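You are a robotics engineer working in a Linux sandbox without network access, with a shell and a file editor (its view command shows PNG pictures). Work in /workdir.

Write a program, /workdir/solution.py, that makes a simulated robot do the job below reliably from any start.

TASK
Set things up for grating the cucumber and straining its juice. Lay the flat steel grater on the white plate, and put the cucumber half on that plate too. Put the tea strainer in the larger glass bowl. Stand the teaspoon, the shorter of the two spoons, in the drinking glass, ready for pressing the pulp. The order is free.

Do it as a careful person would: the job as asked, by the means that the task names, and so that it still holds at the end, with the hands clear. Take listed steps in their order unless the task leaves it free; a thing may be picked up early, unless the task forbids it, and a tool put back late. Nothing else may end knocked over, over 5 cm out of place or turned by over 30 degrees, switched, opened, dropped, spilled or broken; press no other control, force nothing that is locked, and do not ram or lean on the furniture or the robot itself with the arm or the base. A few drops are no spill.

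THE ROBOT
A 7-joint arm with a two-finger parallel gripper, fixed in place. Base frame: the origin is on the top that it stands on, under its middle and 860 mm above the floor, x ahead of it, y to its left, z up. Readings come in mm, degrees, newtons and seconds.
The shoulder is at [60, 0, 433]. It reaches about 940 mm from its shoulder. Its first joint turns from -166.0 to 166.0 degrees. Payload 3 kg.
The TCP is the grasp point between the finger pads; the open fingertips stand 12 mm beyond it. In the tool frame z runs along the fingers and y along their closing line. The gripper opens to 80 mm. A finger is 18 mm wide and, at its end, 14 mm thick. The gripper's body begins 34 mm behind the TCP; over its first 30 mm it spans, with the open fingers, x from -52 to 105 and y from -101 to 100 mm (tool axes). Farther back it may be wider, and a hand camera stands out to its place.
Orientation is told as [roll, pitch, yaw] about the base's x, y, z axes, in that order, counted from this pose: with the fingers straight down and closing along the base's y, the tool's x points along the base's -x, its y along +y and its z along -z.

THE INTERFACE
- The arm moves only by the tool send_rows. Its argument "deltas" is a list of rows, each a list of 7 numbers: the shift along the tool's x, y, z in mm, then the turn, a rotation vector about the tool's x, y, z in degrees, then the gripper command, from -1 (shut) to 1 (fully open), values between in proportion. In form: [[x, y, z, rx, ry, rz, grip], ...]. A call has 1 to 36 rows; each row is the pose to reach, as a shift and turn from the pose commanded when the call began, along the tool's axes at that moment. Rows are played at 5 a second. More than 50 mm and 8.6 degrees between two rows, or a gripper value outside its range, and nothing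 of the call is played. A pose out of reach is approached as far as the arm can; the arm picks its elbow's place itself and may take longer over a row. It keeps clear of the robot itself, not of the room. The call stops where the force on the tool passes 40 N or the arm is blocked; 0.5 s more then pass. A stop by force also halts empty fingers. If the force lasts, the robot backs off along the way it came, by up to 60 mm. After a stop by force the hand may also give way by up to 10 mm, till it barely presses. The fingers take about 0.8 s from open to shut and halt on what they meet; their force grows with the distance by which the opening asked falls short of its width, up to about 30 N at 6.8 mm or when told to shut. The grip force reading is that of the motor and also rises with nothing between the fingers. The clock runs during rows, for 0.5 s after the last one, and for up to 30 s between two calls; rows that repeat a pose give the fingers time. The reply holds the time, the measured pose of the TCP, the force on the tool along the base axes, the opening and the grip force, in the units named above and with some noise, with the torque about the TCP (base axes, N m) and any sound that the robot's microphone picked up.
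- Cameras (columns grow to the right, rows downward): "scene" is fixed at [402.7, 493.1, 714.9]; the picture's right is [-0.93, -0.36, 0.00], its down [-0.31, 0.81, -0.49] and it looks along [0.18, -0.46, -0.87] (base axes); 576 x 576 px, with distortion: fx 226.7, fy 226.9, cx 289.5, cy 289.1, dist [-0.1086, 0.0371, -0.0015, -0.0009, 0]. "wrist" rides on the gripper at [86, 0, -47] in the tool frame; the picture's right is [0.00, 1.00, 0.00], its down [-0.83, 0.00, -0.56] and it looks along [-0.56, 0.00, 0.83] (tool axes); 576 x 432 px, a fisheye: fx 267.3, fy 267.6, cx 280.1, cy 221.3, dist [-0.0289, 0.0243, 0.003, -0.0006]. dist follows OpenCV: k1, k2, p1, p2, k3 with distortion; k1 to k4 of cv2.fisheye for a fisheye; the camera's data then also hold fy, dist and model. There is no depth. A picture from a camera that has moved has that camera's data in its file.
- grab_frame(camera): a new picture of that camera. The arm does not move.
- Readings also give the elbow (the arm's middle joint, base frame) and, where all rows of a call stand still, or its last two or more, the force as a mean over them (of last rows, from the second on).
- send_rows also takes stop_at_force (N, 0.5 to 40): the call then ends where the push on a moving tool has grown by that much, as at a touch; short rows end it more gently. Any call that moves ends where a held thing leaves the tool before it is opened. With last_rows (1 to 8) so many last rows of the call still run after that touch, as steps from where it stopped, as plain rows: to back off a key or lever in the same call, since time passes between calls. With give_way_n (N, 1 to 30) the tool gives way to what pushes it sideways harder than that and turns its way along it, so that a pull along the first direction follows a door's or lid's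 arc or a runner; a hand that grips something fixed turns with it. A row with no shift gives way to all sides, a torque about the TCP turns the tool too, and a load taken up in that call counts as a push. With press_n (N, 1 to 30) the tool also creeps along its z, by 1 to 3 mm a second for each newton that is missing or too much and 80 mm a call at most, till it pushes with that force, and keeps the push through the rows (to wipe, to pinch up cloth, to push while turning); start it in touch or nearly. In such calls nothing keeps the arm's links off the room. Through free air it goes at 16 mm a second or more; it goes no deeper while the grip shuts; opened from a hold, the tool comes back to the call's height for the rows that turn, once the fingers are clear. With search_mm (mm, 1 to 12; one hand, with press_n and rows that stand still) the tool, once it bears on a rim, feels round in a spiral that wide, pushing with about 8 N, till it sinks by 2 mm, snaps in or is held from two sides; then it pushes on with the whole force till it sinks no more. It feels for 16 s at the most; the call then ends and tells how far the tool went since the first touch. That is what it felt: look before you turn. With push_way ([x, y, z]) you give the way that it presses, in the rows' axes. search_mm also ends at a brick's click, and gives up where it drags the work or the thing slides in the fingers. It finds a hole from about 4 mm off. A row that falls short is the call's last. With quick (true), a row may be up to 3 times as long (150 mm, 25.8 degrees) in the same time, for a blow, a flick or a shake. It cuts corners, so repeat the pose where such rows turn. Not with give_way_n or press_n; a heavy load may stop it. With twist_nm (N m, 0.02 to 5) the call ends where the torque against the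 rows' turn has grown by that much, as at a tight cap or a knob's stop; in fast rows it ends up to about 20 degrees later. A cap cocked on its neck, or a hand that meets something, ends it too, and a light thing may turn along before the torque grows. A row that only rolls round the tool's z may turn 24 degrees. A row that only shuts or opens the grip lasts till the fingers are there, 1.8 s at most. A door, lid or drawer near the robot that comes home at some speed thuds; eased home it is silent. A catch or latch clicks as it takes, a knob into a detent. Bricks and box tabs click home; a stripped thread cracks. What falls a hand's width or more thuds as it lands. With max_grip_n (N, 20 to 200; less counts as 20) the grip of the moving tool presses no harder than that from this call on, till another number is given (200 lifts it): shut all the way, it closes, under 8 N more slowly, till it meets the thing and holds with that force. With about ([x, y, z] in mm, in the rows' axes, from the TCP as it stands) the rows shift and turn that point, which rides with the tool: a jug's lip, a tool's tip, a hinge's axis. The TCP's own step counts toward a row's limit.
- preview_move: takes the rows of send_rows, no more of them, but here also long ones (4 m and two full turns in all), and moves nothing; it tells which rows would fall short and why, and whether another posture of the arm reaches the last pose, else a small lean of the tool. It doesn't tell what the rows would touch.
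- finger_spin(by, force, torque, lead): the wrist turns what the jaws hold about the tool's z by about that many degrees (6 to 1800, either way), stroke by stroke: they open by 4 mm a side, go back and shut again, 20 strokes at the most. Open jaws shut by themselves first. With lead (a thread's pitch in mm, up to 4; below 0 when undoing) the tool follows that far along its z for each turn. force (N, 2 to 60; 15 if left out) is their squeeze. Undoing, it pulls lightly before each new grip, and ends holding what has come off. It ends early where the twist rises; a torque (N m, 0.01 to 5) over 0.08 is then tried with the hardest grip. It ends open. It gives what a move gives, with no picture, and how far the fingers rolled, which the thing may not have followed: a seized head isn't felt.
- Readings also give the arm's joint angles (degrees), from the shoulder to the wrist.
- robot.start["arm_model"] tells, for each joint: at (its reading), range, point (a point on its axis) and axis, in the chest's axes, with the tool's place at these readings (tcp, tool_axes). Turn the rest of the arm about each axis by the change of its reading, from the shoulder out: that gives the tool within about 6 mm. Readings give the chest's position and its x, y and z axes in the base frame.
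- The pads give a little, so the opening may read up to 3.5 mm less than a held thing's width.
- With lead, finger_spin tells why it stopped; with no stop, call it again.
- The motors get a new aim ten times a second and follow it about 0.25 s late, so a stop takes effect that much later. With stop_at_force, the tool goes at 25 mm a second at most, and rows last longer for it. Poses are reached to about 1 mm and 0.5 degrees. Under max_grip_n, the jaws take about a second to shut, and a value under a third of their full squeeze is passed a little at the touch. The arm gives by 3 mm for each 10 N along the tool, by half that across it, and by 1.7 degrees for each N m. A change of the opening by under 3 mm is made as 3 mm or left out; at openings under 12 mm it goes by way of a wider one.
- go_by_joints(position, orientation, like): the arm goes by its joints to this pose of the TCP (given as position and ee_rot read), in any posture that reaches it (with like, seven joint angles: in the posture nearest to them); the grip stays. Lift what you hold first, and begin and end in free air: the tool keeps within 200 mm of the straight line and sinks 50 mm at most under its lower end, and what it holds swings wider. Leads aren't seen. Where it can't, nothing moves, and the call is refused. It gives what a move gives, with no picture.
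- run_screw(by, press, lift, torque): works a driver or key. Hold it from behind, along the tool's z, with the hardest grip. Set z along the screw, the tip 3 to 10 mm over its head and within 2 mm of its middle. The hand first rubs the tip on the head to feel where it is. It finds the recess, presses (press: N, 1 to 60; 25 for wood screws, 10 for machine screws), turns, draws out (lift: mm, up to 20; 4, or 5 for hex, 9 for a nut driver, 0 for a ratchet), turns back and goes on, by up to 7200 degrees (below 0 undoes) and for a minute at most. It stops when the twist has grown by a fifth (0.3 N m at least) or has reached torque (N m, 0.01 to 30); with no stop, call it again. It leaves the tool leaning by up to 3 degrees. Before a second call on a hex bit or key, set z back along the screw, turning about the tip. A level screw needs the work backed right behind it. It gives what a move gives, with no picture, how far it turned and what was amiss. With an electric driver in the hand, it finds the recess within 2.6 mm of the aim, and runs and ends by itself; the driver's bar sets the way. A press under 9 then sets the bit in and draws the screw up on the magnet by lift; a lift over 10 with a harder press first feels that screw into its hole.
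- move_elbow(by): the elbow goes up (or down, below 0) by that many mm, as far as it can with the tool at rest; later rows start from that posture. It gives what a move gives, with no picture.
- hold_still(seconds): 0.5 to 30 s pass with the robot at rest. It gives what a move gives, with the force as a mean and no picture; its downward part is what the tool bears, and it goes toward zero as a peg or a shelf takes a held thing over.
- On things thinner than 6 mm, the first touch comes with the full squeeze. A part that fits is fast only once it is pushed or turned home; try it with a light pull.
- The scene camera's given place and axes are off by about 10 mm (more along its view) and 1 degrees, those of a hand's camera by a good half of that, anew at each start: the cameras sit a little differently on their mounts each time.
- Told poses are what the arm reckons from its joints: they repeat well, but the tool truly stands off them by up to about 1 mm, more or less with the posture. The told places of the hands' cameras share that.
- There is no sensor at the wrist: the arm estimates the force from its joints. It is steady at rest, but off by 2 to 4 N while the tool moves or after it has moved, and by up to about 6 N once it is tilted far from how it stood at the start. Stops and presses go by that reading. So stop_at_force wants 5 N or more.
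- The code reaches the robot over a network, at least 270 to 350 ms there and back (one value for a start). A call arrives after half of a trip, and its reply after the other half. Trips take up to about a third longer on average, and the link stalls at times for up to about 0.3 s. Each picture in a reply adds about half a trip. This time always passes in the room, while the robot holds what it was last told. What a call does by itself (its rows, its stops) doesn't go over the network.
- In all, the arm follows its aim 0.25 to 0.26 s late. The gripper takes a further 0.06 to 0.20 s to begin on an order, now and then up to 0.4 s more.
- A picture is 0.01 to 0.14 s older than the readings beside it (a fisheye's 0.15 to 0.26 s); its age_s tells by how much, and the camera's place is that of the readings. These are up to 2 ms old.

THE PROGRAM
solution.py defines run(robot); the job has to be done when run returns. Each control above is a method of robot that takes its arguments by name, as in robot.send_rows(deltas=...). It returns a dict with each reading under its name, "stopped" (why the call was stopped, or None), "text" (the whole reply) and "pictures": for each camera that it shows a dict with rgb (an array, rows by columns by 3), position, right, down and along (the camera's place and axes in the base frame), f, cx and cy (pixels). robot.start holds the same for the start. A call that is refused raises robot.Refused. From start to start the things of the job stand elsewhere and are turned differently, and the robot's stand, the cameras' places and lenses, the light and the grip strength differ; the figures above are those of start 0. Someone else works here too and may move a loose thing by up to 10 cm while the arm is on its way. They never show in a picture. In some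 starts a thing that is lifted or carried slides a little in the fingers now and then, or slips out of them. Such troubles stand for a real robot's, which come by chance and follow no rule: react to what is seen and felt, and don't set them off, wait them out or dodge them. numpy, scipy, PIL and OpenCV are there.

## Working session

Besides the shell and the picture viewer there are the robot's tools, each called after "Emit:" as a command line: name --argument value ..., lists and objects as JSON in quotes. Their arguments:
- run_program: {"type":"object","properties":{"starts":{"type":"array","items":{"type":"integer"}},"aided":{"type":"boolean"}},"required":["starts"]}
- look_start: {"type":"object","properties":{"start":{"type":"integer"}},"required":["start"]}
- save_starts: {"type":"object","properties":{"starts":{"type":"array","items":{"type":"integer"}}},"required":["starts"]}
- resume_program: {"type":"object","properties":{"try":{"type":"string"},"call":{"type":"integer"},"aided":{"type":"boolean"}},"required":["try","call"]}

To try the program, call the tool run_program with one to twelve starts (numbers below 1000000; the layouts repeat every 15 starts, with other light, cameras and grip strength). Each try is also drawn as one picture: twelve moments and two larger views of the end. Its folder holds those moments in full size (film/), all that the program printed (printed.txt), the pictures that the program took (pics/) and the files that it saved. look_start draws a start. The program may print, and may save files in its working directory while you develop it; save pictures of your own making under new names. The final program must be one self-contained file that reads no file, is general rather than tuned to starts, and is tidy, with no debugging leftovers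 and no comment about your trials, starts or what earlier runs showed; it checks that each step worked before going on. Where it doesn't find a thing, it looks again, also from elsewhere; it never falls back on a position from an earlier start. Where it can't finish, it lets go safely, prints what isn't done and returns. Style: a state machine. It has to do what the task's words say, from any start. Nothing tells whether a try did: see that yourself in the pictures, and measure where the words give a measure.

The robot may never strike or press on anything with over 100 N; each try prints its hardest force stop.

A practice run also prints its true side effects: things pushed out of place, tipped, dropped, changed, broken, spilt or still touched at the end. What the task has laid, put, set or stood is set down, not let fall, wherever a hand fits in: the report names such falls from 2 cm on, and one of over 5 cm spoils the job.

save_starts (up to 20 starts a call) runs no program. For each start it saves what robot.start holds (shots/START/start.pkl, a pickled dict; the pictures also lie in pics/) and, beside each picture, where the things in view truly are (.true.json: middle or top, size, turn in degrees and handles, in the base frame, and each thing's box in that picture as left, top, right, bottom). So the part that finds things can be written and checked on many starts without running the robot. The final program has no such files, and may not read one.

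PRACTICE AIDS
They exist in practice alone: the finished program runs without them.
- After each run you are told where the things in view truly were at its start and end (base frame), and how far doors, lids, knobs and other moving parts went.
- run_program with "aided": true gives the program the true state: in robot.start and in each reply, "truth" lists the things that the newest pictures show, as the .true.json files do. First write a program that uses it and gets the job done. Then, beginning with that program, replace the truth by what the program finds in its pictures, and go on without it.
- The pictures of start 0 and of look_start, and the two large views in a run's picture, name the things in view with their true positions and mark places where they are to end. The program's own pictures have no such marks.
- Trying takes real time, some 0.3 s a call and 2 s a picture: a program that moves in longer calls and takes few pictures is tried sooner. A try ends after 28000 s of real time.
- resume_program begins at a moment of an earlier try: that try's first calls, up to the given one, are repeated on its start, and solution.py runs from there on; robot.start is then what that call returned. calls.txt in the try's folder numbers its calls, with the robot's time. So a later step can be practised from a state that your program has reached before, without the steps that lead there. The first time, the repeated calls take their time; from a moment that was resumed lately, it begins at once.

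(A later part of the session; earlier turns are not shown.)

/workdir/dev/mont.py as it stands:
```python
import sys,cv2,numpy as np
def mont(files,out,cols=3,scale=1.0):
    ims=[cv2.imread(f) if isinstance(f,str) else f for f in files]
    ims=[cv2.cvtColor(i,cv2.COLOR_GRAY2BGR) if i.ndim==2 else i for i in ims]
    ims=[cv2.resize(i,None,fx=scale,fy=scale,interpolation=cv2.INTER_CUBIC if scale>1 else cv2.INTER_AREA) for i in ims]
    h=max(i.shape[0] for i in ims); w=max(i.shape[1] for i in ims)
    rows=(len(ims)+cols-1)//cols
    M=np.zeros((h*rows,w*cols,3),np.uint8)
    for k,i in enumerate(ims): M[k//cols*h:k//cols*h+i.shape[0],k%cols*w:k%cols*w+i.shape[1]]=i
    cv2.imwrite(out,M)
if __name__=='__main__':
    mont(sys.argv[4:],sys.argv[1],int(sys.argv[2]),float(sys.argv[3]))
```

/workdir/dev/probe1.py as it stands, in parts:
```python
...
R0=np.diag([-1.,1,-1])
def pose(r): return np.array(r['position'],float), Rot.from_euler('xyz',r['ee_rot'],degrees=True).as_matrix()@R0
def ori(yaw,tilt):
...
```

View /workdir/pics/a.png

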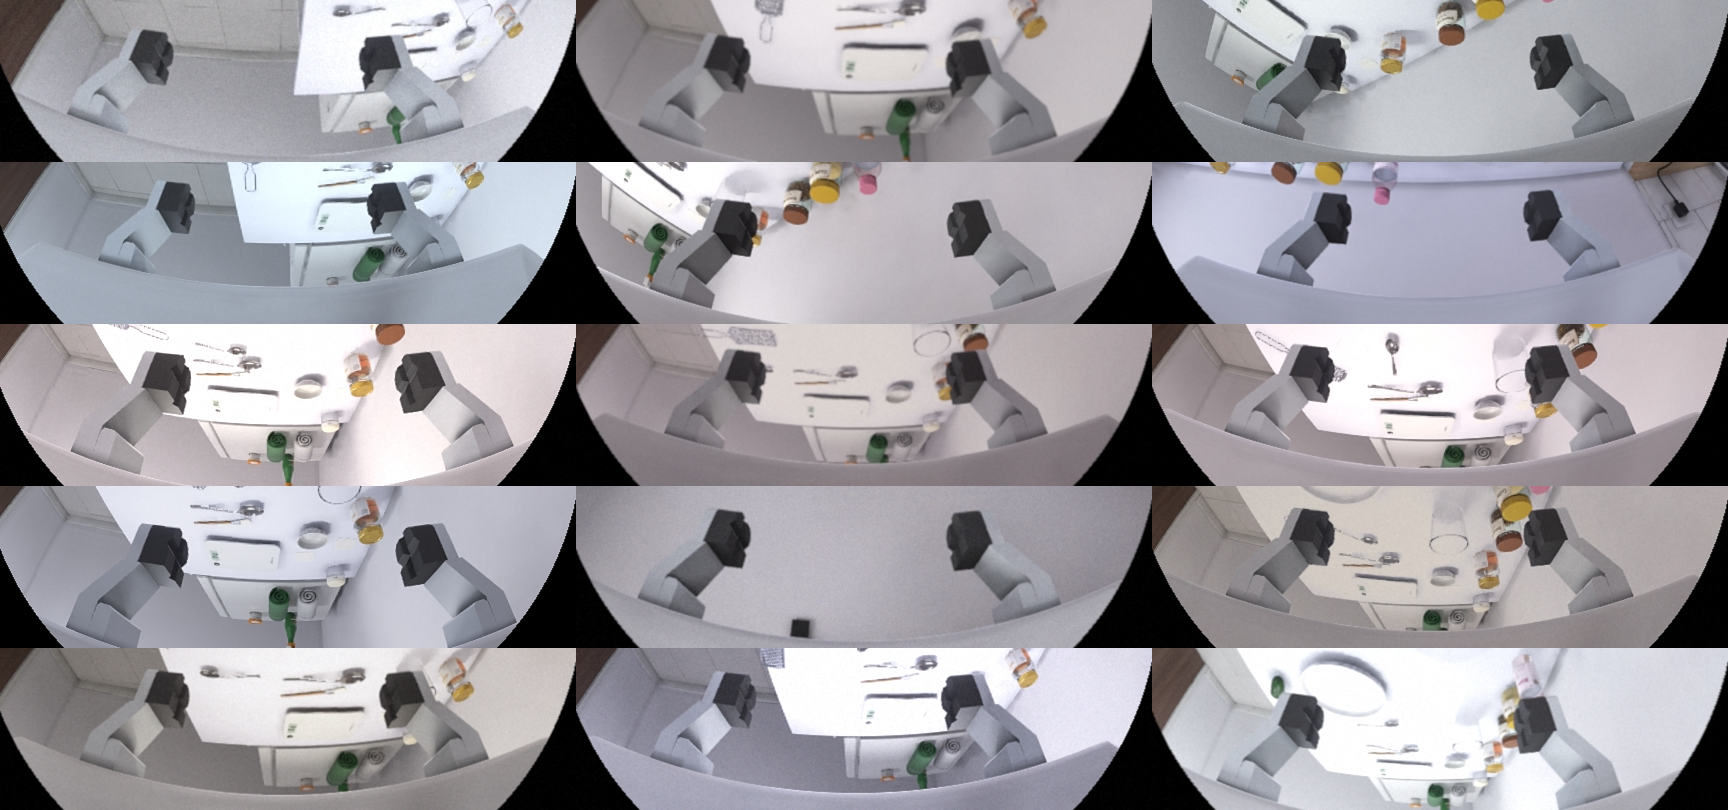

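```bash
cd /workdir; cat > dev/base.py <<'EOF'
import numpy as np, cv2, json, pickle, glob, os, sys
from scipy.spatial.transform import Rotation as Rot
from mont import mont
def load(f):
    p=json.load(open(f.replace('.png','.json'))); p['rgb']=cv2.imread(f)[...,::-1].copy(); return p
class Cam:
    def __init__(s,p,corr=None):
        s.p=p; s.rgb=p['rgb']; s.C=np.array(p['position'],float)
        s.R=Rot.from_matrix(np.array([p['right'],p['down'],p['along']],float).T).as_matrix()
        if corr is not None:
            s.C=s.C+s.R@corr[:3]; s.R=s.R@Rot.from_rotvec(corr[3:6],degrees=True).as_matrix()
        s.fish=p['model']=='fisheye'; s.k=np.array(p['dist']); s.f=np.array([p['f'],p['fy']]); s.c=np.array([p['cx'],p['cy']])
    def proj(s,P):
        q=(P-s.C)@s.R; r=np.hypot(q[...,0],q[...,1])+1e-9; th=np.arctan2(r,q[...,2]); k=s.k
        if s.fish:
            t2=th*th; d=th*(1+t2*(k[0]+t2*(k[1]+t2*(k[2]+t2*k[3])))); xy=q[...,:2]*(d/r)[...,None]; ok=th<1.06
        else:
            xy=q[...,:2]/np.maximum(q[...,2:],1e-3); x,y=xy[...,0],xy[...,1]; r2=x*x+y*y; g=1+r2*(k[0]+r2*(k[1]+r2*k[4]))
            xy=np.stack([x*g+2*k[2]*x*y+k[3]*(r2+2*x*x),y*g+k[2]*(r2+2*y*y)+2*k[3]*x*y],-1); ok=th<1.12
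        uv=xy*s.f+s.c; h,w=s.rgb.shape[:2]
        return uv, ok&(uv[...,0]>0)&(uv[...,0]<w-1)&(uv[...,1]>0)&(uv[...,1]<h-1)
    def ray(s,uv):
        xy=((np.array(uv,float)-s.c)/s.f).reshape(-1,1,2)
        n=(cv2.fisheye.undistortPoints(xy,np.eye(3),s.k) if s.fish else cv2.undistortPoints(xy,np.eye(3),s.k)).reshape(-1,2)
        d=np.c_[n,np.ones(len(n))]@s.R.T; return d/np.linalg.norm(d,axis=1,keepdims=True)
    def hit(s,uv,z):
        d=s.ray(uv); return s.C+d*((z-s.C[2])/d[:,2])[:,None]
    def sample(s,P,interp=cv2.INTER_CUBIC):
        uv,ok=s.proj(P); uv=uv.astype(np.float32)
        im=cv2.remap(s.rgb,uv[...,0],uv[...,1],interp); im[~ok]=0; return im,ok
def rot2(a): a=np.radians(a); return np.array([[np.cos(a),-np.sin(a)],[np.sin(a),np.cos(a)]])
def truth(i):
    T={}
    for c in('scene','wrist'):
        for t in json.load(open(f'/workdir/shots/{i}/pics/000_{c}.true.json'))['things']: T.setdefault(t['name'],t)
    return T
# table frame of layout: base = rot2(a)@T + o
FR={0:(0,0,-50),1:(0,0,0),2:(-45,556,214),3:(0,50,-50),4:(-45,591,178),5:(-90,0,0),6:(0,0,0),7:(0,0,0),8:(0,100,-50),9:(0,0,-50),10:(-90,0,0),11:(0,50,-50),12:(0,50,-50),13:(0,50,0),14:(0,100,0)}
def frame(i):
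    a,x,y=FR[i%15]
    if a==-45: return a,np.array([x,y])-rot2(a)@[292,594]
    if i%15==10: return a,np.array([606,-140])-rot2(a)@[540,606]
    if i%15==5: return a,np.array([0,-50.])
    return a,np.array([x,y],float)
EOF
cd dev; python3 -c "
from base import *
ims=[]
X,Y=np.meshgrid(np.arange(-400,1500,3.5),np.arange(850,-350,-3.5))
for i in range(15):
    a,o=frame(i); P=np.stack([X,Y],-1)@rot2(a).T+o; P=np.dstack([P,0*X])
    im,ok=Cam(load(f'../shots/{i}/pics/000_scene.png')).sample(P); im=im[...,::-1].copy()
    for x in range(-400,1500,200): cv2.line(im,(int((x+400)/3.5),0),(int((x+400)/3.5),6),(0,0,255))
    for y in range(-200,850,100): cv2.line(im,(0,int((850-y)/3.5)),(10,int((850-y)/3.5)),(0,0,255) if y else (0,255,0))
    b=rot2(a).T@(-o); cv2.circle(im,(int((b[0]+400)/3.5),int((850-b[1])/3.5)),3,(0,0,255),-1)
    ims.append(im); print(i,a,b.round(),{k[:6]:(rot2(a).T@(np.array(t['centre'][:2])-o)).round().astype(int).tolist() for k,t in truth(i).items() if k in('grater','plate','cucumber half','tea strainer','large glass bowl','teaspoon','tumbler')})
mont(ims,'../pics/a.png',3)
"
```

```text
0 0 [ 0. 50.] {'grater': [730, 100], 'plate': [462, 339], 'cucumb': [565, -12], 'tea st': [421, 150], 'large ': [203, 511], 'teaspo': [823, 74], 'tumble': [780, 374]}
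1 0 [0. 0.] {'grater': [863, 36], 'plate': [419, 326], 'cucumb': [501, 125], 'tea st': [412, -62], 'large ': [193, 463], 'teaspo': [734, 236], 'tumble': [616, 393]}
2 -45 [50. 50.] {'grater': [689, 43], 'plate': [465, 167], 'cucumb': [533, -25], 'tea st': [271, -4], 'large ': [212, 431], 'teaspo': [873, 65], 'tumble': [561, 360]}
3 0 [-50.  50.] {'grater': [809, -52], 'plate': [448, 277], 'cucumb': [509, 9], 'tea st': [284, 11], 'large ': [186, 504], 'teaspo': [656, 156], 'tumble': [653, 446]}
4 -45 [-0. 50.] {'grater': [742, 70], 'plate': [396, 298], 'cucumb': [392, -28], 'tea st': [439, 96], 'large ': [214, 571], 'teaspo': [610, 293], 'tumble': [765, 513]}
5 -90 [-50.   0.] {'grater': [824, 17], 'plate': [416, 191], 'cucumb': [638, -5], 'tea st': [150, 0], 'large ': [172, 494], 'teaspo': [698, 172], 'tumble': [482, 418]}
6 0 [0. 0.] {'grater': [711, 24], 'plate': [444, 209], 'cucumb': [585, -41], 'tea st': [317, -42], 'large ': [239, 455], 'teaspo': [775, 271], 'tumble': [458, 514]}
7 0 [0. 0.] {'grater': [700, -16], 'plate': [500, 142], 'cucumb': [421, -30], 'tea st': [324, 99], 'large ': [172, 568], 'teaspo': [828, 2], 'tumble': [615, 467]}
8 0 [-100.   50.] {'grater': [775, 11], 'plate': [457, 372], 'cucumb': [555, -67], 'tea st': [131, -4], 'large ': [172, 532], 'teaspo': [751, 247], 'tumble': [720, 487]}
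9 0 [ 0. 50.] {'grater': [690, 144], 'plate': [423, 276], 'cucumb': [547, 64], 'tea st': [368, -34], 'large ': [252, 581], 'teaspo': [699, 359], 'tumble': [676, 522]}
10 -90 [400.  -0.] {'grater': [873, -32], 'plate': [456, 271], 'cucumb': [629, -82], 'tea st': [128, 78], 'large ': [239, 563], 'teaspo': [746, 280], 'tumble': [743, 413]}
11 0 [-50.  50.] {'grater': [792, 9], 'plate': [470, 219], 'cucumb': [412, 26], 'tea st': [214, 9], 'large ': [141, 555], 'teaspo': [722, 206], 'tumble': [623, 450]}
12 0 [-50.  50.] {'grater': [617, -81], 'plate': [426, 258], 'cucumb': [379, -86], 'tea st': [165, 24], 'large ': [221, 495], 'teaspo': [800, -2], 'tumble': [796, 418]}
13 0 [-50.   0.] {'grater': [736, -73], 'plate': [507, 124], 'cucumb': [343, -74], 'tea st': [278, 81], 'large ': [213, 600], 'teaspo': [718, 159], 'tumble': [575, 430]}
14 0 [-100.    0.] {'grater': [826, -57], 'plate': [526, 180], 'cucumb': [520, -10], 'tea st': [168, 31], 'large ': [269, 442], 'teaspo': [695, 239], 'tumble': [660, 493]}
```

View /workdir/pics/a.png

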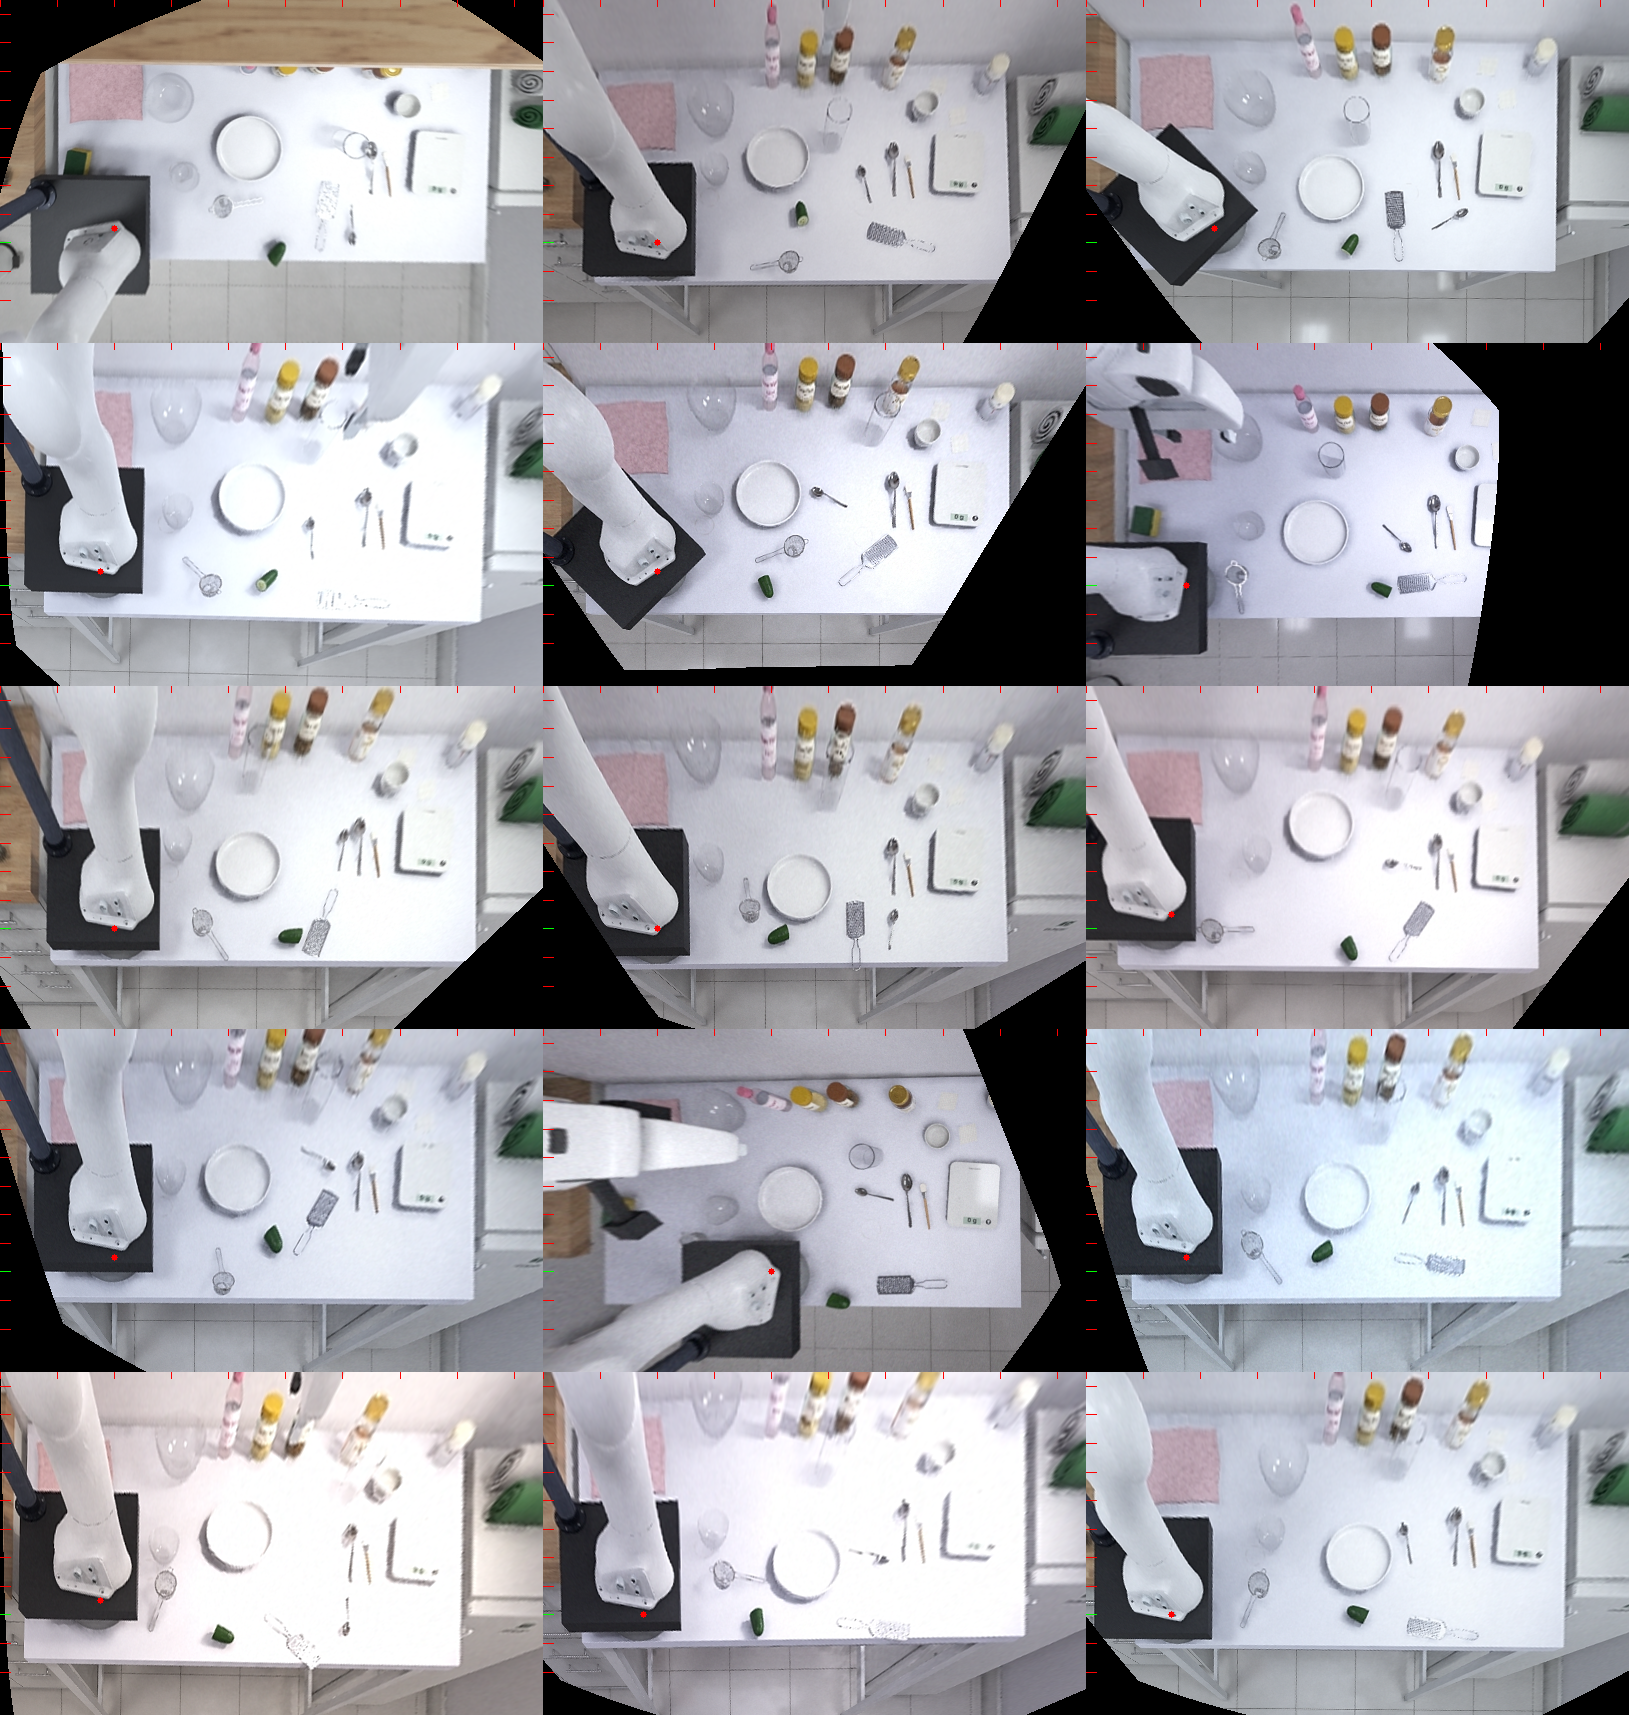

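```bash
cd /workdir
cat > dev/lib0.py <<'EOF'
import numpy as np, time, pickle, os, json, cv2
from scipy.spatial.transform import Rotation as Rot
DOWN=np.diag([-1.,1,-1])
def pose(r): return np.array(r['position'],float), Rot.from_euler('xyz',r['ee_rot'],degrees=True).as_matrix()@DOWN
def ori(yaw,tilt=0,twist=0):
    """tool pointing `tilt` from straight down toward azimuth yaw, then twisted (ccw from above)"""
    return Rot.from_euler('ZYZ',[yaw,-tilt,twist],degrees=True).as_matrix()@DOWN
def azim(p): return np.degrees(np.arctan2(p[1],p[0]-60))
def wrap(a): return (a+180)%360-180
def rot2(a): a=np.radians(a); return np.array([[np.cos(a),-np.sin(a)],[np.sin(a),np.cos(a)]])
def split(p,R):
    az=azim(p); Q=Rot.from_matrix(Rot.from_euler('z',-az,degrees=True).as_matrix()@R@DOWN)
    x,y,z,w=Q.as_quat(); tw=wrap(np.degrees(2*np.arctan2(z,w))+0-45)+45
    sw=(Q*Rot.from_euler('z',-tw,degrees=True)).as_rotvec(degrees=True)
    return np.array([az,np.hypot(p[0]-60,p[1]),p[2],sw[0],sw[1],tw])
def join(v):
    R=Rot.from_euler('z',v[0],degrees=True)*Rot.from_rotvec([v[3],v[4],0],degrees=True)*Rot.from_euler('z',v[5],degrees=True)
    return np.array([60+v[1]*np.cos(np.radians(v[0])),v[1]*np.sin(np.radians(v[0])),v[2]]),R.as_matrix()@DOWN
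FR={(462,289):(0,0,50),(419,326):(0,0,0),(376,-210):(-45,50,50),(498,227):(0,-50,50),(455,-105):(-45,0,50),(191,-466):(-90,-50,0),(444,209):(0,0,0),(500,142):(0,0,0),(557,322):(0,-100,50),(423,226):(0,0,50),(271,-56):(-90,400,0),(520,169):(0,-50,50),(476,208):(0,-50,50),(557,124):(0,-50,0),(626,180):(0,-100,0)}
class A:
    def __init__(s,robot):
        s.robot=robot; s.r=robot.start; s.p,s.R=pose(s.r); s.g=1; s.log=[]; s.shots=[]
        s.T={t['name']:t for t in robot.start['truth']}
        s.T0=dict(s.T)
        k=tuple(int(v) for v in s.T['plate']['centre'][:2])
        if k in FR: s.a,bx,by=FR[k]; s.b=np.array([bx,by],float)
    def B(s,x,y,z): return np.array([*(rot2(s.a)@(np.array([x,y])-s.b)),z])
    def see(s,r):
        for t in r.get('truth',[]): s.T[t['name']]=t
    def rows(s,poses,**kw):
        for i in range(0,len(poses),36):
            ch=poses[i:i+36]
            rows=[[float(v) for v in (*(s.R.T@(p-s.p)),*Rot.from_matrix(s.R.T@R).as_rotvec(degrees=True),s.g)] for p,R in ch]
            q0=s.r['joint angles']
            s.r=s.robot.send_rows(deltas=rows,**kw); s.p,s.R=ch[-1]; s.see(s.r)
            s.log.append((q0,ch,s.r['joint angles']))
            pm,Rm=pose(s.r); e=np.linalg.norm(pm-s.p); ea=np.degrees(Rot.from_matrix(Rm@s.R.T).magnitude())
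            if s.r['stopped'] or e>1.5 or ea>0.8:
                print('  stop',s.r['stopped'],np.round(pm-s.p,1),round(ea,1),s.r['joint angles'],s.r['wrist_force']); s.p,s.R=pm,Rm
                return False
        return True
    def go(s,p,R=None,step=40,**kw):
        R=s.R if R is None else R; p=np.array(p,float)
        rv=Rot.from_matrix(s.R.T@R).as_rotvec()
        n=max(1,int(np.ceil(max(np.linalg.norm(p-s.p)/step,np.degrees(np.linalg.norm(rv))/7))))
        return s.rows([(s.p+(p-s.p)*k/n,s.R@Rot.from_rotvec(rv*k/n).as_matrix()) for k in range(1,n+1)],**kw)
    def arc(s,p,R,over=None,step=40,**kw):
        a,b=split(s.p,s.R),split(np.array(p,float),R); way=[a,b]
        if over:
            a1,b1=a.copy(),b.copy(); a1[2]=max(a[2],over); b1[2]=max(b[2],over); way=[a,a1,b1,b]
        poses=[]
        for u,v in zip(way,way[1:]):
            d=v-u; L=np.linalg.norm([np.radians(d[0])*max(u[1],v[1]),d[1],d[2]]); ang=abs(d[0]+d[5])+np.hypot(d[3],d[4])*1.2+abs(d[0])*np.sin(np.radians(max(np.hypot(*u[3:5]),np.hypot(*v[3:5]))))
            n=int(np.ceil(max(L/step,ang/7.5)))
            poses+=[join(u+d*k/n) for k in range(1,n+1)]
        return s.rows(poses,**kw) if poses else True
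    def grip(s,g,n=3,**kw):
        s.g=g; return s.rows([(s.p,s.R)]*n,**kw)
    def snap(s,tag,cam='wrist'):
        g=s.robot.grab_frame(camera=cam); s.see(g)
        s.shots.append(dict(tag=tag,pic=g['pictures'][cam],pose=pose(s.r),width=s.r['width'],q=s.r['joint angles'],truth=g.get('truth')))
        return g['pictures'][cam]
    def save(s): pickle.dump(dict(shots=s.shots,log=s.log,start=s.robot.start),open('data.pkl','wb'))
CAM=np.array([86.,0,-47]); LOOK=np.array([-0.5627,0,0.8266])
def aim(target,R,dist):
    return np.array(target,float)-R@LOOK*dist-R@CAM
EOF
cat dev/lib0.py - > solution.py <<'EOF'
def run(robot):
    a=A(robot)
    sc=robot.start['pictures']['scene']
    # hand geometry
    P=sc['position']+sc['along']*330+np.array([0,0,-30]); hz=np.degrees(np.arctan2(sc['along'][1],sc['along'][0]))
    az=azim(P); print(P,az,hz)
    a.arc([*P[:2],P[2]],ori(az)); 
    a.arc([*P[:2],P[2]+60],ori(hz+90)); a.snap('hand','scene')
    a.arc([*P[:2],P[2]+60],ori(hz)); a.snap('hand','scene')
    a.arc([*P[:2],P[2]+60],ori(hz-90)); a.snap('hand','scene')
    a.arc([*P[:2],P[2]],ori(hz,-45,-90)); a.snap('hand','scene')
    a.grip(-1,5); a.snap('hand','scene');a.grip(1,5)
    a.arc([*P[:2],250],ori(az))
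    for name,zc,d in [('cucumber half',20,130),('tea strainer',25,170),('grater',0,190),('teaspoon',5,140),('plate',20,230),('large glass bowl',60,200),('tumbler',70,180)]:
        c=np.array(a.T[name]['centre']); c[2]=zc; az=azim(c); r=np.hypot(c[0]-60,c[1])
        for tw,tilt in [(-90,0),(0,0),(0,20),(90,0),(180,0)]:
            R=ori(az,tilt,tw); p=aim(c,R,d)
            if np.hypot(p[0]-60,p[1])>760+2*tilt or np.hypot(p[0]-60,p[1])<330: continue
            if name in('large glass bowl','tumbler') and tw==180: continue
            a.arc(p,R,over=130 if tw!=-90 else 190); a.snap(name)
    a.arc(a.B(560,100,150),ori(azim(a.B(560,100,0))),over=200)
    for g in (1,0.5,0,-0.5,-1):
        a.grip(g,4); a.snap('fingers'); print(a.r['width'],a.r['grip_force'])
    a.grip(1,4)
    a.save()
EOF
```

```text
(no output)
```

Emit:
run_program --starts '[4]' --aided true

```text
start 4: the program ran to its end; ended at 193 s after 87 calls; force stops 0; side effects: none; picture: runs/003_start4/film.png
truly, at the start (base frame, mm): grater middle [539.0, -511.0, 2.0], turned -95.0 degrees; plate middle [455.0, -105.0, 11.0], turned 50.0 degrees; cucumber half middle [222.0, -332.0, 19.0], turned 66.0 degrees; tea strainer middle [343.0, -278.0, 24.0], turned -30.0 degrees; large glass bowl middle [519.0, 217.0, 35.0], turned 52.0 degrees; teaspoon middle [603.0, -260.0, 7.0], turned 111.0 degrees; tumbler middle [868.0, -214.0, 46.0], turned 70.0 degrees; coffee jar middle [591.0, 178.0, 617.0], turned -18.0 degrees; green clay jar middle [546.0, 289.0, 617.0], turned -60.0 degrees; oil dropper bottle middle [669.0, 118.0, 610.0], turned -55.0 degrees; oats jar middle [476.0, 328.0, 617.0], turned 13.0 degrees; lid middle [591.0, 178.0, 659.0], turned -18.0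 degrees; lid middle [688.0, 123.0, 144.0], turned -37.0 degrees; oil dropper bottle middle [711.0, 75.0, 610.0], turned -49.0 degrees; lid middle [669.0, 118.0, 645.0], turned -55.0 degrees; lid middle [546.0, 289.0, 659.0], turned -60.0 degrees
truly, at the end (base frame, mm): grater middle [539.0, -511.0, 2.0], turned -95.0 degrees; plate middle [455.0, -105.0, 11.0], turned 50.0 degrees; cucumber half middle [222.0, -332.0, 19.0], turned 66.0 degrees; tea strainer middle [343.0, -278.0, 24.0], turned -30.0 degrees; large glass bowl middle [519.0, 217.0, 35.0], turned 52.0 degrees; teaspoon middle [603.0, -260.0, 7.0], turned 111.0 degrees; tumbler middle [868.0, -214.0, 46.0], turned 70.0 degrees; lid middle [688.0, 123.0, 144.0], turned -37.0 degrees; rose water bottle middle [688.0, 123.0, 74.0], turned -37.0 degrees; lid middle [776.0, 41.0, 86.0], turned -51.0 degrees; gram flour jar middle [776.0, 41.0, 45.0], turned -51.0 degrees; lid middle [865.0, -33.0, 86.0], turned -51.0 degrees; brown sugar jar middle [865.0, -33.0, 45.0], turned -51.0 degrees; small glass bowl middle [292.0, 9.0, 24.0], turned -45.0 degrees; oil dropper bottle middle [669.0, 118.0, 610.0], turned -55.0 degrees; coffee jar middle [591.0, 178.0, 617.0], turned -18.0 degrees
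truly, parts that move: kitchen scale tare button slides from 0 (shut) to 2 (open) mm: -0 at the start, -0 to -0 on the way, -0 at the end
[ 210.78  -332.352  442.832] -65.5973626725649 46.17994799824128
  stop stopped in row 28: the arm was blocked (forearm on something outside); the commanded pose is now the measured one [ 19.3 -75.4  10.7] 42.6 [67.0, 24.8, -43.6, 136.2, 34.9, 30.0, 17.2] [1.1, -1.3, -0.5]
  stop stopped in row 7: the arm was blocked (forearm on something outside); the commanded pose is now the measured one [-214.2  343.8   12.5] 103.9 [34.5, 28.4, -18.3, 125.5, 20.3, 25.3, -88.1] [0.9, 0.0, 0.5]
  stop stopped in row 2: the arm was blocked; the commanded pose is now the measured one [172.8 498.9  31.1] 132.2 [35.6, 27.1, -19.8, 126.0, 18.5, 26.6, -86.4] [-0.2, 0.8, 0.2]
80.0 0.0
60.0 0.0
40.1 0.0
19.9 0.0
0.0 21.7
```

```bash
cd /workdir/dev; cat > kin.py <<'EOF'
from base import *
class Kin:
    def __init__(s,start):
        m=start['arm_model']; s.at=np.radians(m['at']); s.lim=np.radians(m['range']); off=np.array(start['chest position'])
        s.pt=np.array(m['point'])+off; s.ax=np.array(m['axis']); s.ax/=np.linalg.norm(s.ax,axis=1,keepdims=True)
        s.tcp=np.array(m['tcp'])+off; s.Rt=np.array(m['tool_axes']).T
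    def fk(s,q):
        q=np.radians(q); R=np.eye(3); t=np.zeros(3); P=[];Ax=[]
        for i in range(7):
            P.append(R@s.pt[i]+t); Ax.append(R@s.ax[i])
            Ri=Rot.from_rotvec(s.ax[i]*(q[i]-s.at[i])).as_matrix()
            t=t+R@(s.pt[i]-Ri@s.pt[i]); R=R@Ri
        return R@s.tcp+t,R@s.Rt,np.array(P),np.array(Ax)
EOF
python3 -c "
from kin import *
D=pickle.load(open('../runs/003_start4/data.pkl','rb'))
K=Kin(D['start']); a,o=frame(4)
T=lambda P: np.c_[(P[:,:2]-o)@rot2(a),P[:,2]].round()
for q in ([67.0, 24.8, -43.6, 136.2, 34.9, 30.0, 17.2],[34.5, 28.4, -18.3, 125.5, 20.3, 25.3, -88.1]):
    p,R,P,Ax=K.fk(q); print(T(np.vstack([P[[3,4,6]],p])).tolist())
for s in D['shots']:
    p,R,P,Ax=K.fk(s['q']); print(s['tag'][:8],s['q'],(p-s['pose'][0]).round(1), T(P[[3,4]]).tolist())
ims=[s['pic']['rgb'][100:420,130:450,::-1] for s in D['shots'] if s['tag']=='hand']
mont(ims,'../pics/a.png',3,1.8)
"
```

```text
[[25.0, 287.0, 695.0], [188.0, 484.0, 396.0], [255.0, 540.0, 289.0], [256.0, 540.0, 189.0]]
[[108.0, 303.0, 674.0], [260.0, 506.0, 374.0], [325.0, 574.0, 272.0], [328.0, 579.0, 172.0]]
hand [10.0, -67.7, -49.7, 137.1, -45.2, 97.4, -158.0] [-0.2 -0.2  0.2] [[-62.0, -166.0, 602.0], [304.0, -72.0, 709.0]]
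hand [-8.6, -51.3, -42.6, 139.3, -32.0, 84.4, -80.9] [-0.6 -0.  -0.5] [[-93.0, -76.0, 678.0], [298.0, -51.0, 709.0]]
hand [-29.8, -40.8, -28.6, 140.8, -18.7, 77.1, -4.0] [-0.4 -0.2 -0.2] [[-94.0, 15.0, 720.0], [296.0, -31.0, 710.0]]
hand [-38.6, -35.3, -6.9, 155.7, -53.2, 69.9, 23.9] [ 0.3  0.  -0.2] [[-72.0, 70.0, 738.0], [301.0, 83.0, 614.0]]
hand [-38.6, -35.1, -6.8, 155.5, -53.2, 70.3, 23.7] [-0.3 -0.2  0.2] [[-71.0, 70.0, 739.0], [302.0, 84.0, 615.0]]
cucumber [-56.6, 28.4, 0.5, 151.9, 46.2, -0.5, 51.6] [-0.4  0.  -0.1] [[261.0, 49.0, 672.0], [340.0, 34.0, 287.0]]
cucumber [-62.3, 28.1, 0.6, 153.1, 10.3, -1.2, -8.1] [-0.3 -0.3  0.1] [[254.0, 28.0, 673.0], [326.0, 8.0, 287.0]]
cucumber [4.8, 45.5, -46.3, 148.9, 137.0, 28.5, -100.8] [-0.4 -0.   0. ] [[259.0, 257.0, 614.0], [360.0, 75.0, 281.0]]
cucumber [2.9, 44.7, -46.5, 146.0, 90.6, 30.7, -150.6] [-0.7 -0.1  0.1] [[263.0, 247.0, 618.0], [380.0, 70.0, 287.0]]
cucumber [-60.5, 27.6, 4.4, 155.6, 34.6, -4.1, -207.2] [0.  0.5 0.1] [[255.0, 40.0, 675.0], [318.0, 41.0, 287.0]]
tea stra [-20.9, 22.2, -14.1, 151.5, 36.6, 8.6, 64.3] [ 0.   0.1 -0. ] [[227.0, 153.0, 695.0], [359.0, 144.0, 326.0]]
tea stra [-41.5, 20.1, -1.2, 155.1, 7.8, 4.9, -6.0] [0.7 0.1 0.1] [[228.0, 102.0, 701.0], [342.0, 104.0, 326.0]]
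tea stra [22.3, 36.1, -46.9, 151.2, 135.5, 22.4, -105.3] [-0.1 -0.1 -0. ] [[187.0, 283.0, 655.0], [348.0, 180.0, 312.0]]
tea stra [18.1, 36.9, -49.7, 146.3, 75.6, 28.2, -144.4] [-0.4 -0.  -0.1] [[204.0, 271.0, 654.0], [387.0, 158.0, 325.0]]
tea stra [-20.5, 23.2, -15.8, 149.7, 38.9, 9.8, -209.1] [-0.4  0.3 -0. ] [[231.0, 154.0, 692.0], [371.0, 138.0, 325.0]]
grater [-6.5, 70.9, -52.2, 82.5, 62.0, 58.0, 62.6] [-0.8 -0.6 -0.1] [[330.0, 238.0, 489.0], [667.0, 133.0, 318.0]]
grater [-11.8, 61.7, -42.0, 90.0, 51.1, 49.0, -27.0] [-0.3 -0.3  0.1] [[330.0, 215.0, 529.0], [644.0, 113.0, 317.0]]
grater [-12.2, 53.5, -30.3, 106.6, 77.9, 17.5, -54.4] [-0.2 -0.2  0.5] [[314.0, 218.0, 564.0], [569.0, 148.0, 274.0]]
grater [-22.9, 59.4, -31.6, 85.1, 38.3, 46.4, -111.9] [ 0.  -0.1 -0.1] [[344.0, 168.0, 533.0], [660.0, 84.0, 317.0]]
grater [-33.8, 58.1, -16.7, 79.5, 20.0, 45.2, -190.5] [-0.8 -0.9 -0.1] [[351.0, 130.0, 533.0], [677.0, 88.0, 318.0]]
teaspoon [20.4, 63.0, -47.5, 105.6, 67.5, 45.4, 50.1] [ 0.1 -0.1 -0. ] [[225.0, 346.0, 527.0], [529.0, 316.0, 280.0]]
teaspoon [11.9, 56.7, -37.4, 105.0, 54.5, 38.6, -32.8] [-0.4  0.2 -0.5] [[248.0, 317.0, 552.0], [532.0, 316.0, 280.0]]
teaspoon [4.6, 49.7, -21.7, 113.2, 92.3, 10.0, -72.2] [-0.1  0.   0.3] [[254.0, 294.0, 579.0], [475.0, 334.0, 257.0]]
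teaspoon [2.2, 50.0, -25.4, 108.5, 40.4, 30.6, -115.5] [0.2 0.8 0.1] [[265.0, 281.0, 579.0], [519.0, 309.0, 281.0]]
teaspoon [-12.8, 45.4, -11.4, 111.8, 19.3, 24.5, -193.0] [0.3 0.3 0.3] [[289.0, 229.0, 597.0], [516.0, 281.0, 281.0]]
plate [62.1, 31.5, -59.9, 147.7, 62.5, 30.6, 52.4] [-0.1 -0.5  0.2] [[52.0, 305.0, 681.0], [287.0, 347.0, 370.0]]
plate [46.7, 16.3, -50.5, 157.9, 47.8, 17.2, -34.4] [-0.4  0.1  0.1] [[102.0, 233.0, 722.0], [271.0, 282.0, 370.0]]
plate [18.2, 16.3, -32.7, 151.7, 30.8, 17.1, -118.4] [-0.7  0.2 -0.4] [[152.0, 211.0, 717.0], [330.0, 258.0, 370.0]]
plate [3.9, 17.7, -16.0, 145.3, 15.6, 18.4, -191.4] [ 0.1 -0.1  0. ] [[172.0, 207.0, 710.0], [350.0, 291.0, 370.0]]
large gl [67.0, 24.8, -43.6, 136.2, 34.9, 30.0, 17.2] [ 0.1 -0.1  0.3] [[25.0, 287.0, 695.0], [188.0, 484.0, 396.0]]
large gl [61.1, 21.0, -32.1, 139.5, 26.4, 25.0, -19.0] [-0.2 -0.3 -0. ] [[35.0, 276.0, 703.0], [150.0, 477.0, 386.0]]
large gl [-1.3, 24.4, 37.0, 151.2, 55.5, -20.0, -51.4] [-0.3 -0.7  0.1] [[146.0, 260.0, 694.0], [85.0, 417.0, 338.0]]
large gl [39.2, 21.2, -15.3, 135.1, 13.2, 25.1, -102.6] [-0.5 -0.3 -0.5] [[83.0, 278.0, 699.0], [192.0, 487.0, 385.0]]
tumbler [34.5, 28.4, -18.3, 125.5, 20.3, 25.3, -88.1] [-0.4 -0.4 -0.7] [[108.0, 303.0, 674.0], [260.0, 506.0, 374.0]]
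fingers [35.5, 27.1, -19.8, 126.1, 18.5, 26.6, -86.5] [-0.  -1.  -0.4] [[105.0, 298.0, 679.0], [263.0, 503.0, 383.0]]
fingers [35.5, 27.1, -19.8, 126.1, 18.5, 26.6, -86.5] [-0.  -1.  -0.4] [[105.0, 298.0, 679.0], [263.0, 503.0, 383.0]]
fingers [35.5, 27.1, -19.8, 126.1, 18.5, 26.6, -86.5] [-0.  -1.  -0.4] [[105.0, 298.0, 679.0], [263.0, 503.0, 383.0]]
fingers [35.5, 27.1, -19.8, 126.1, 18.5, 26.6, -86.5] [-0.  -1.  -0.3] [[105.0, 298.0, 679.0], [263.0, 503.0, 383.0]]
fingers [35.5, 27.1, -19.8, 126.0, 18.5, 26.6, -86.5] [ 0.7 -0.7  0.3] [[105.0, 298.0, 679.0], [263.0, 503.0, 383.0]]
```

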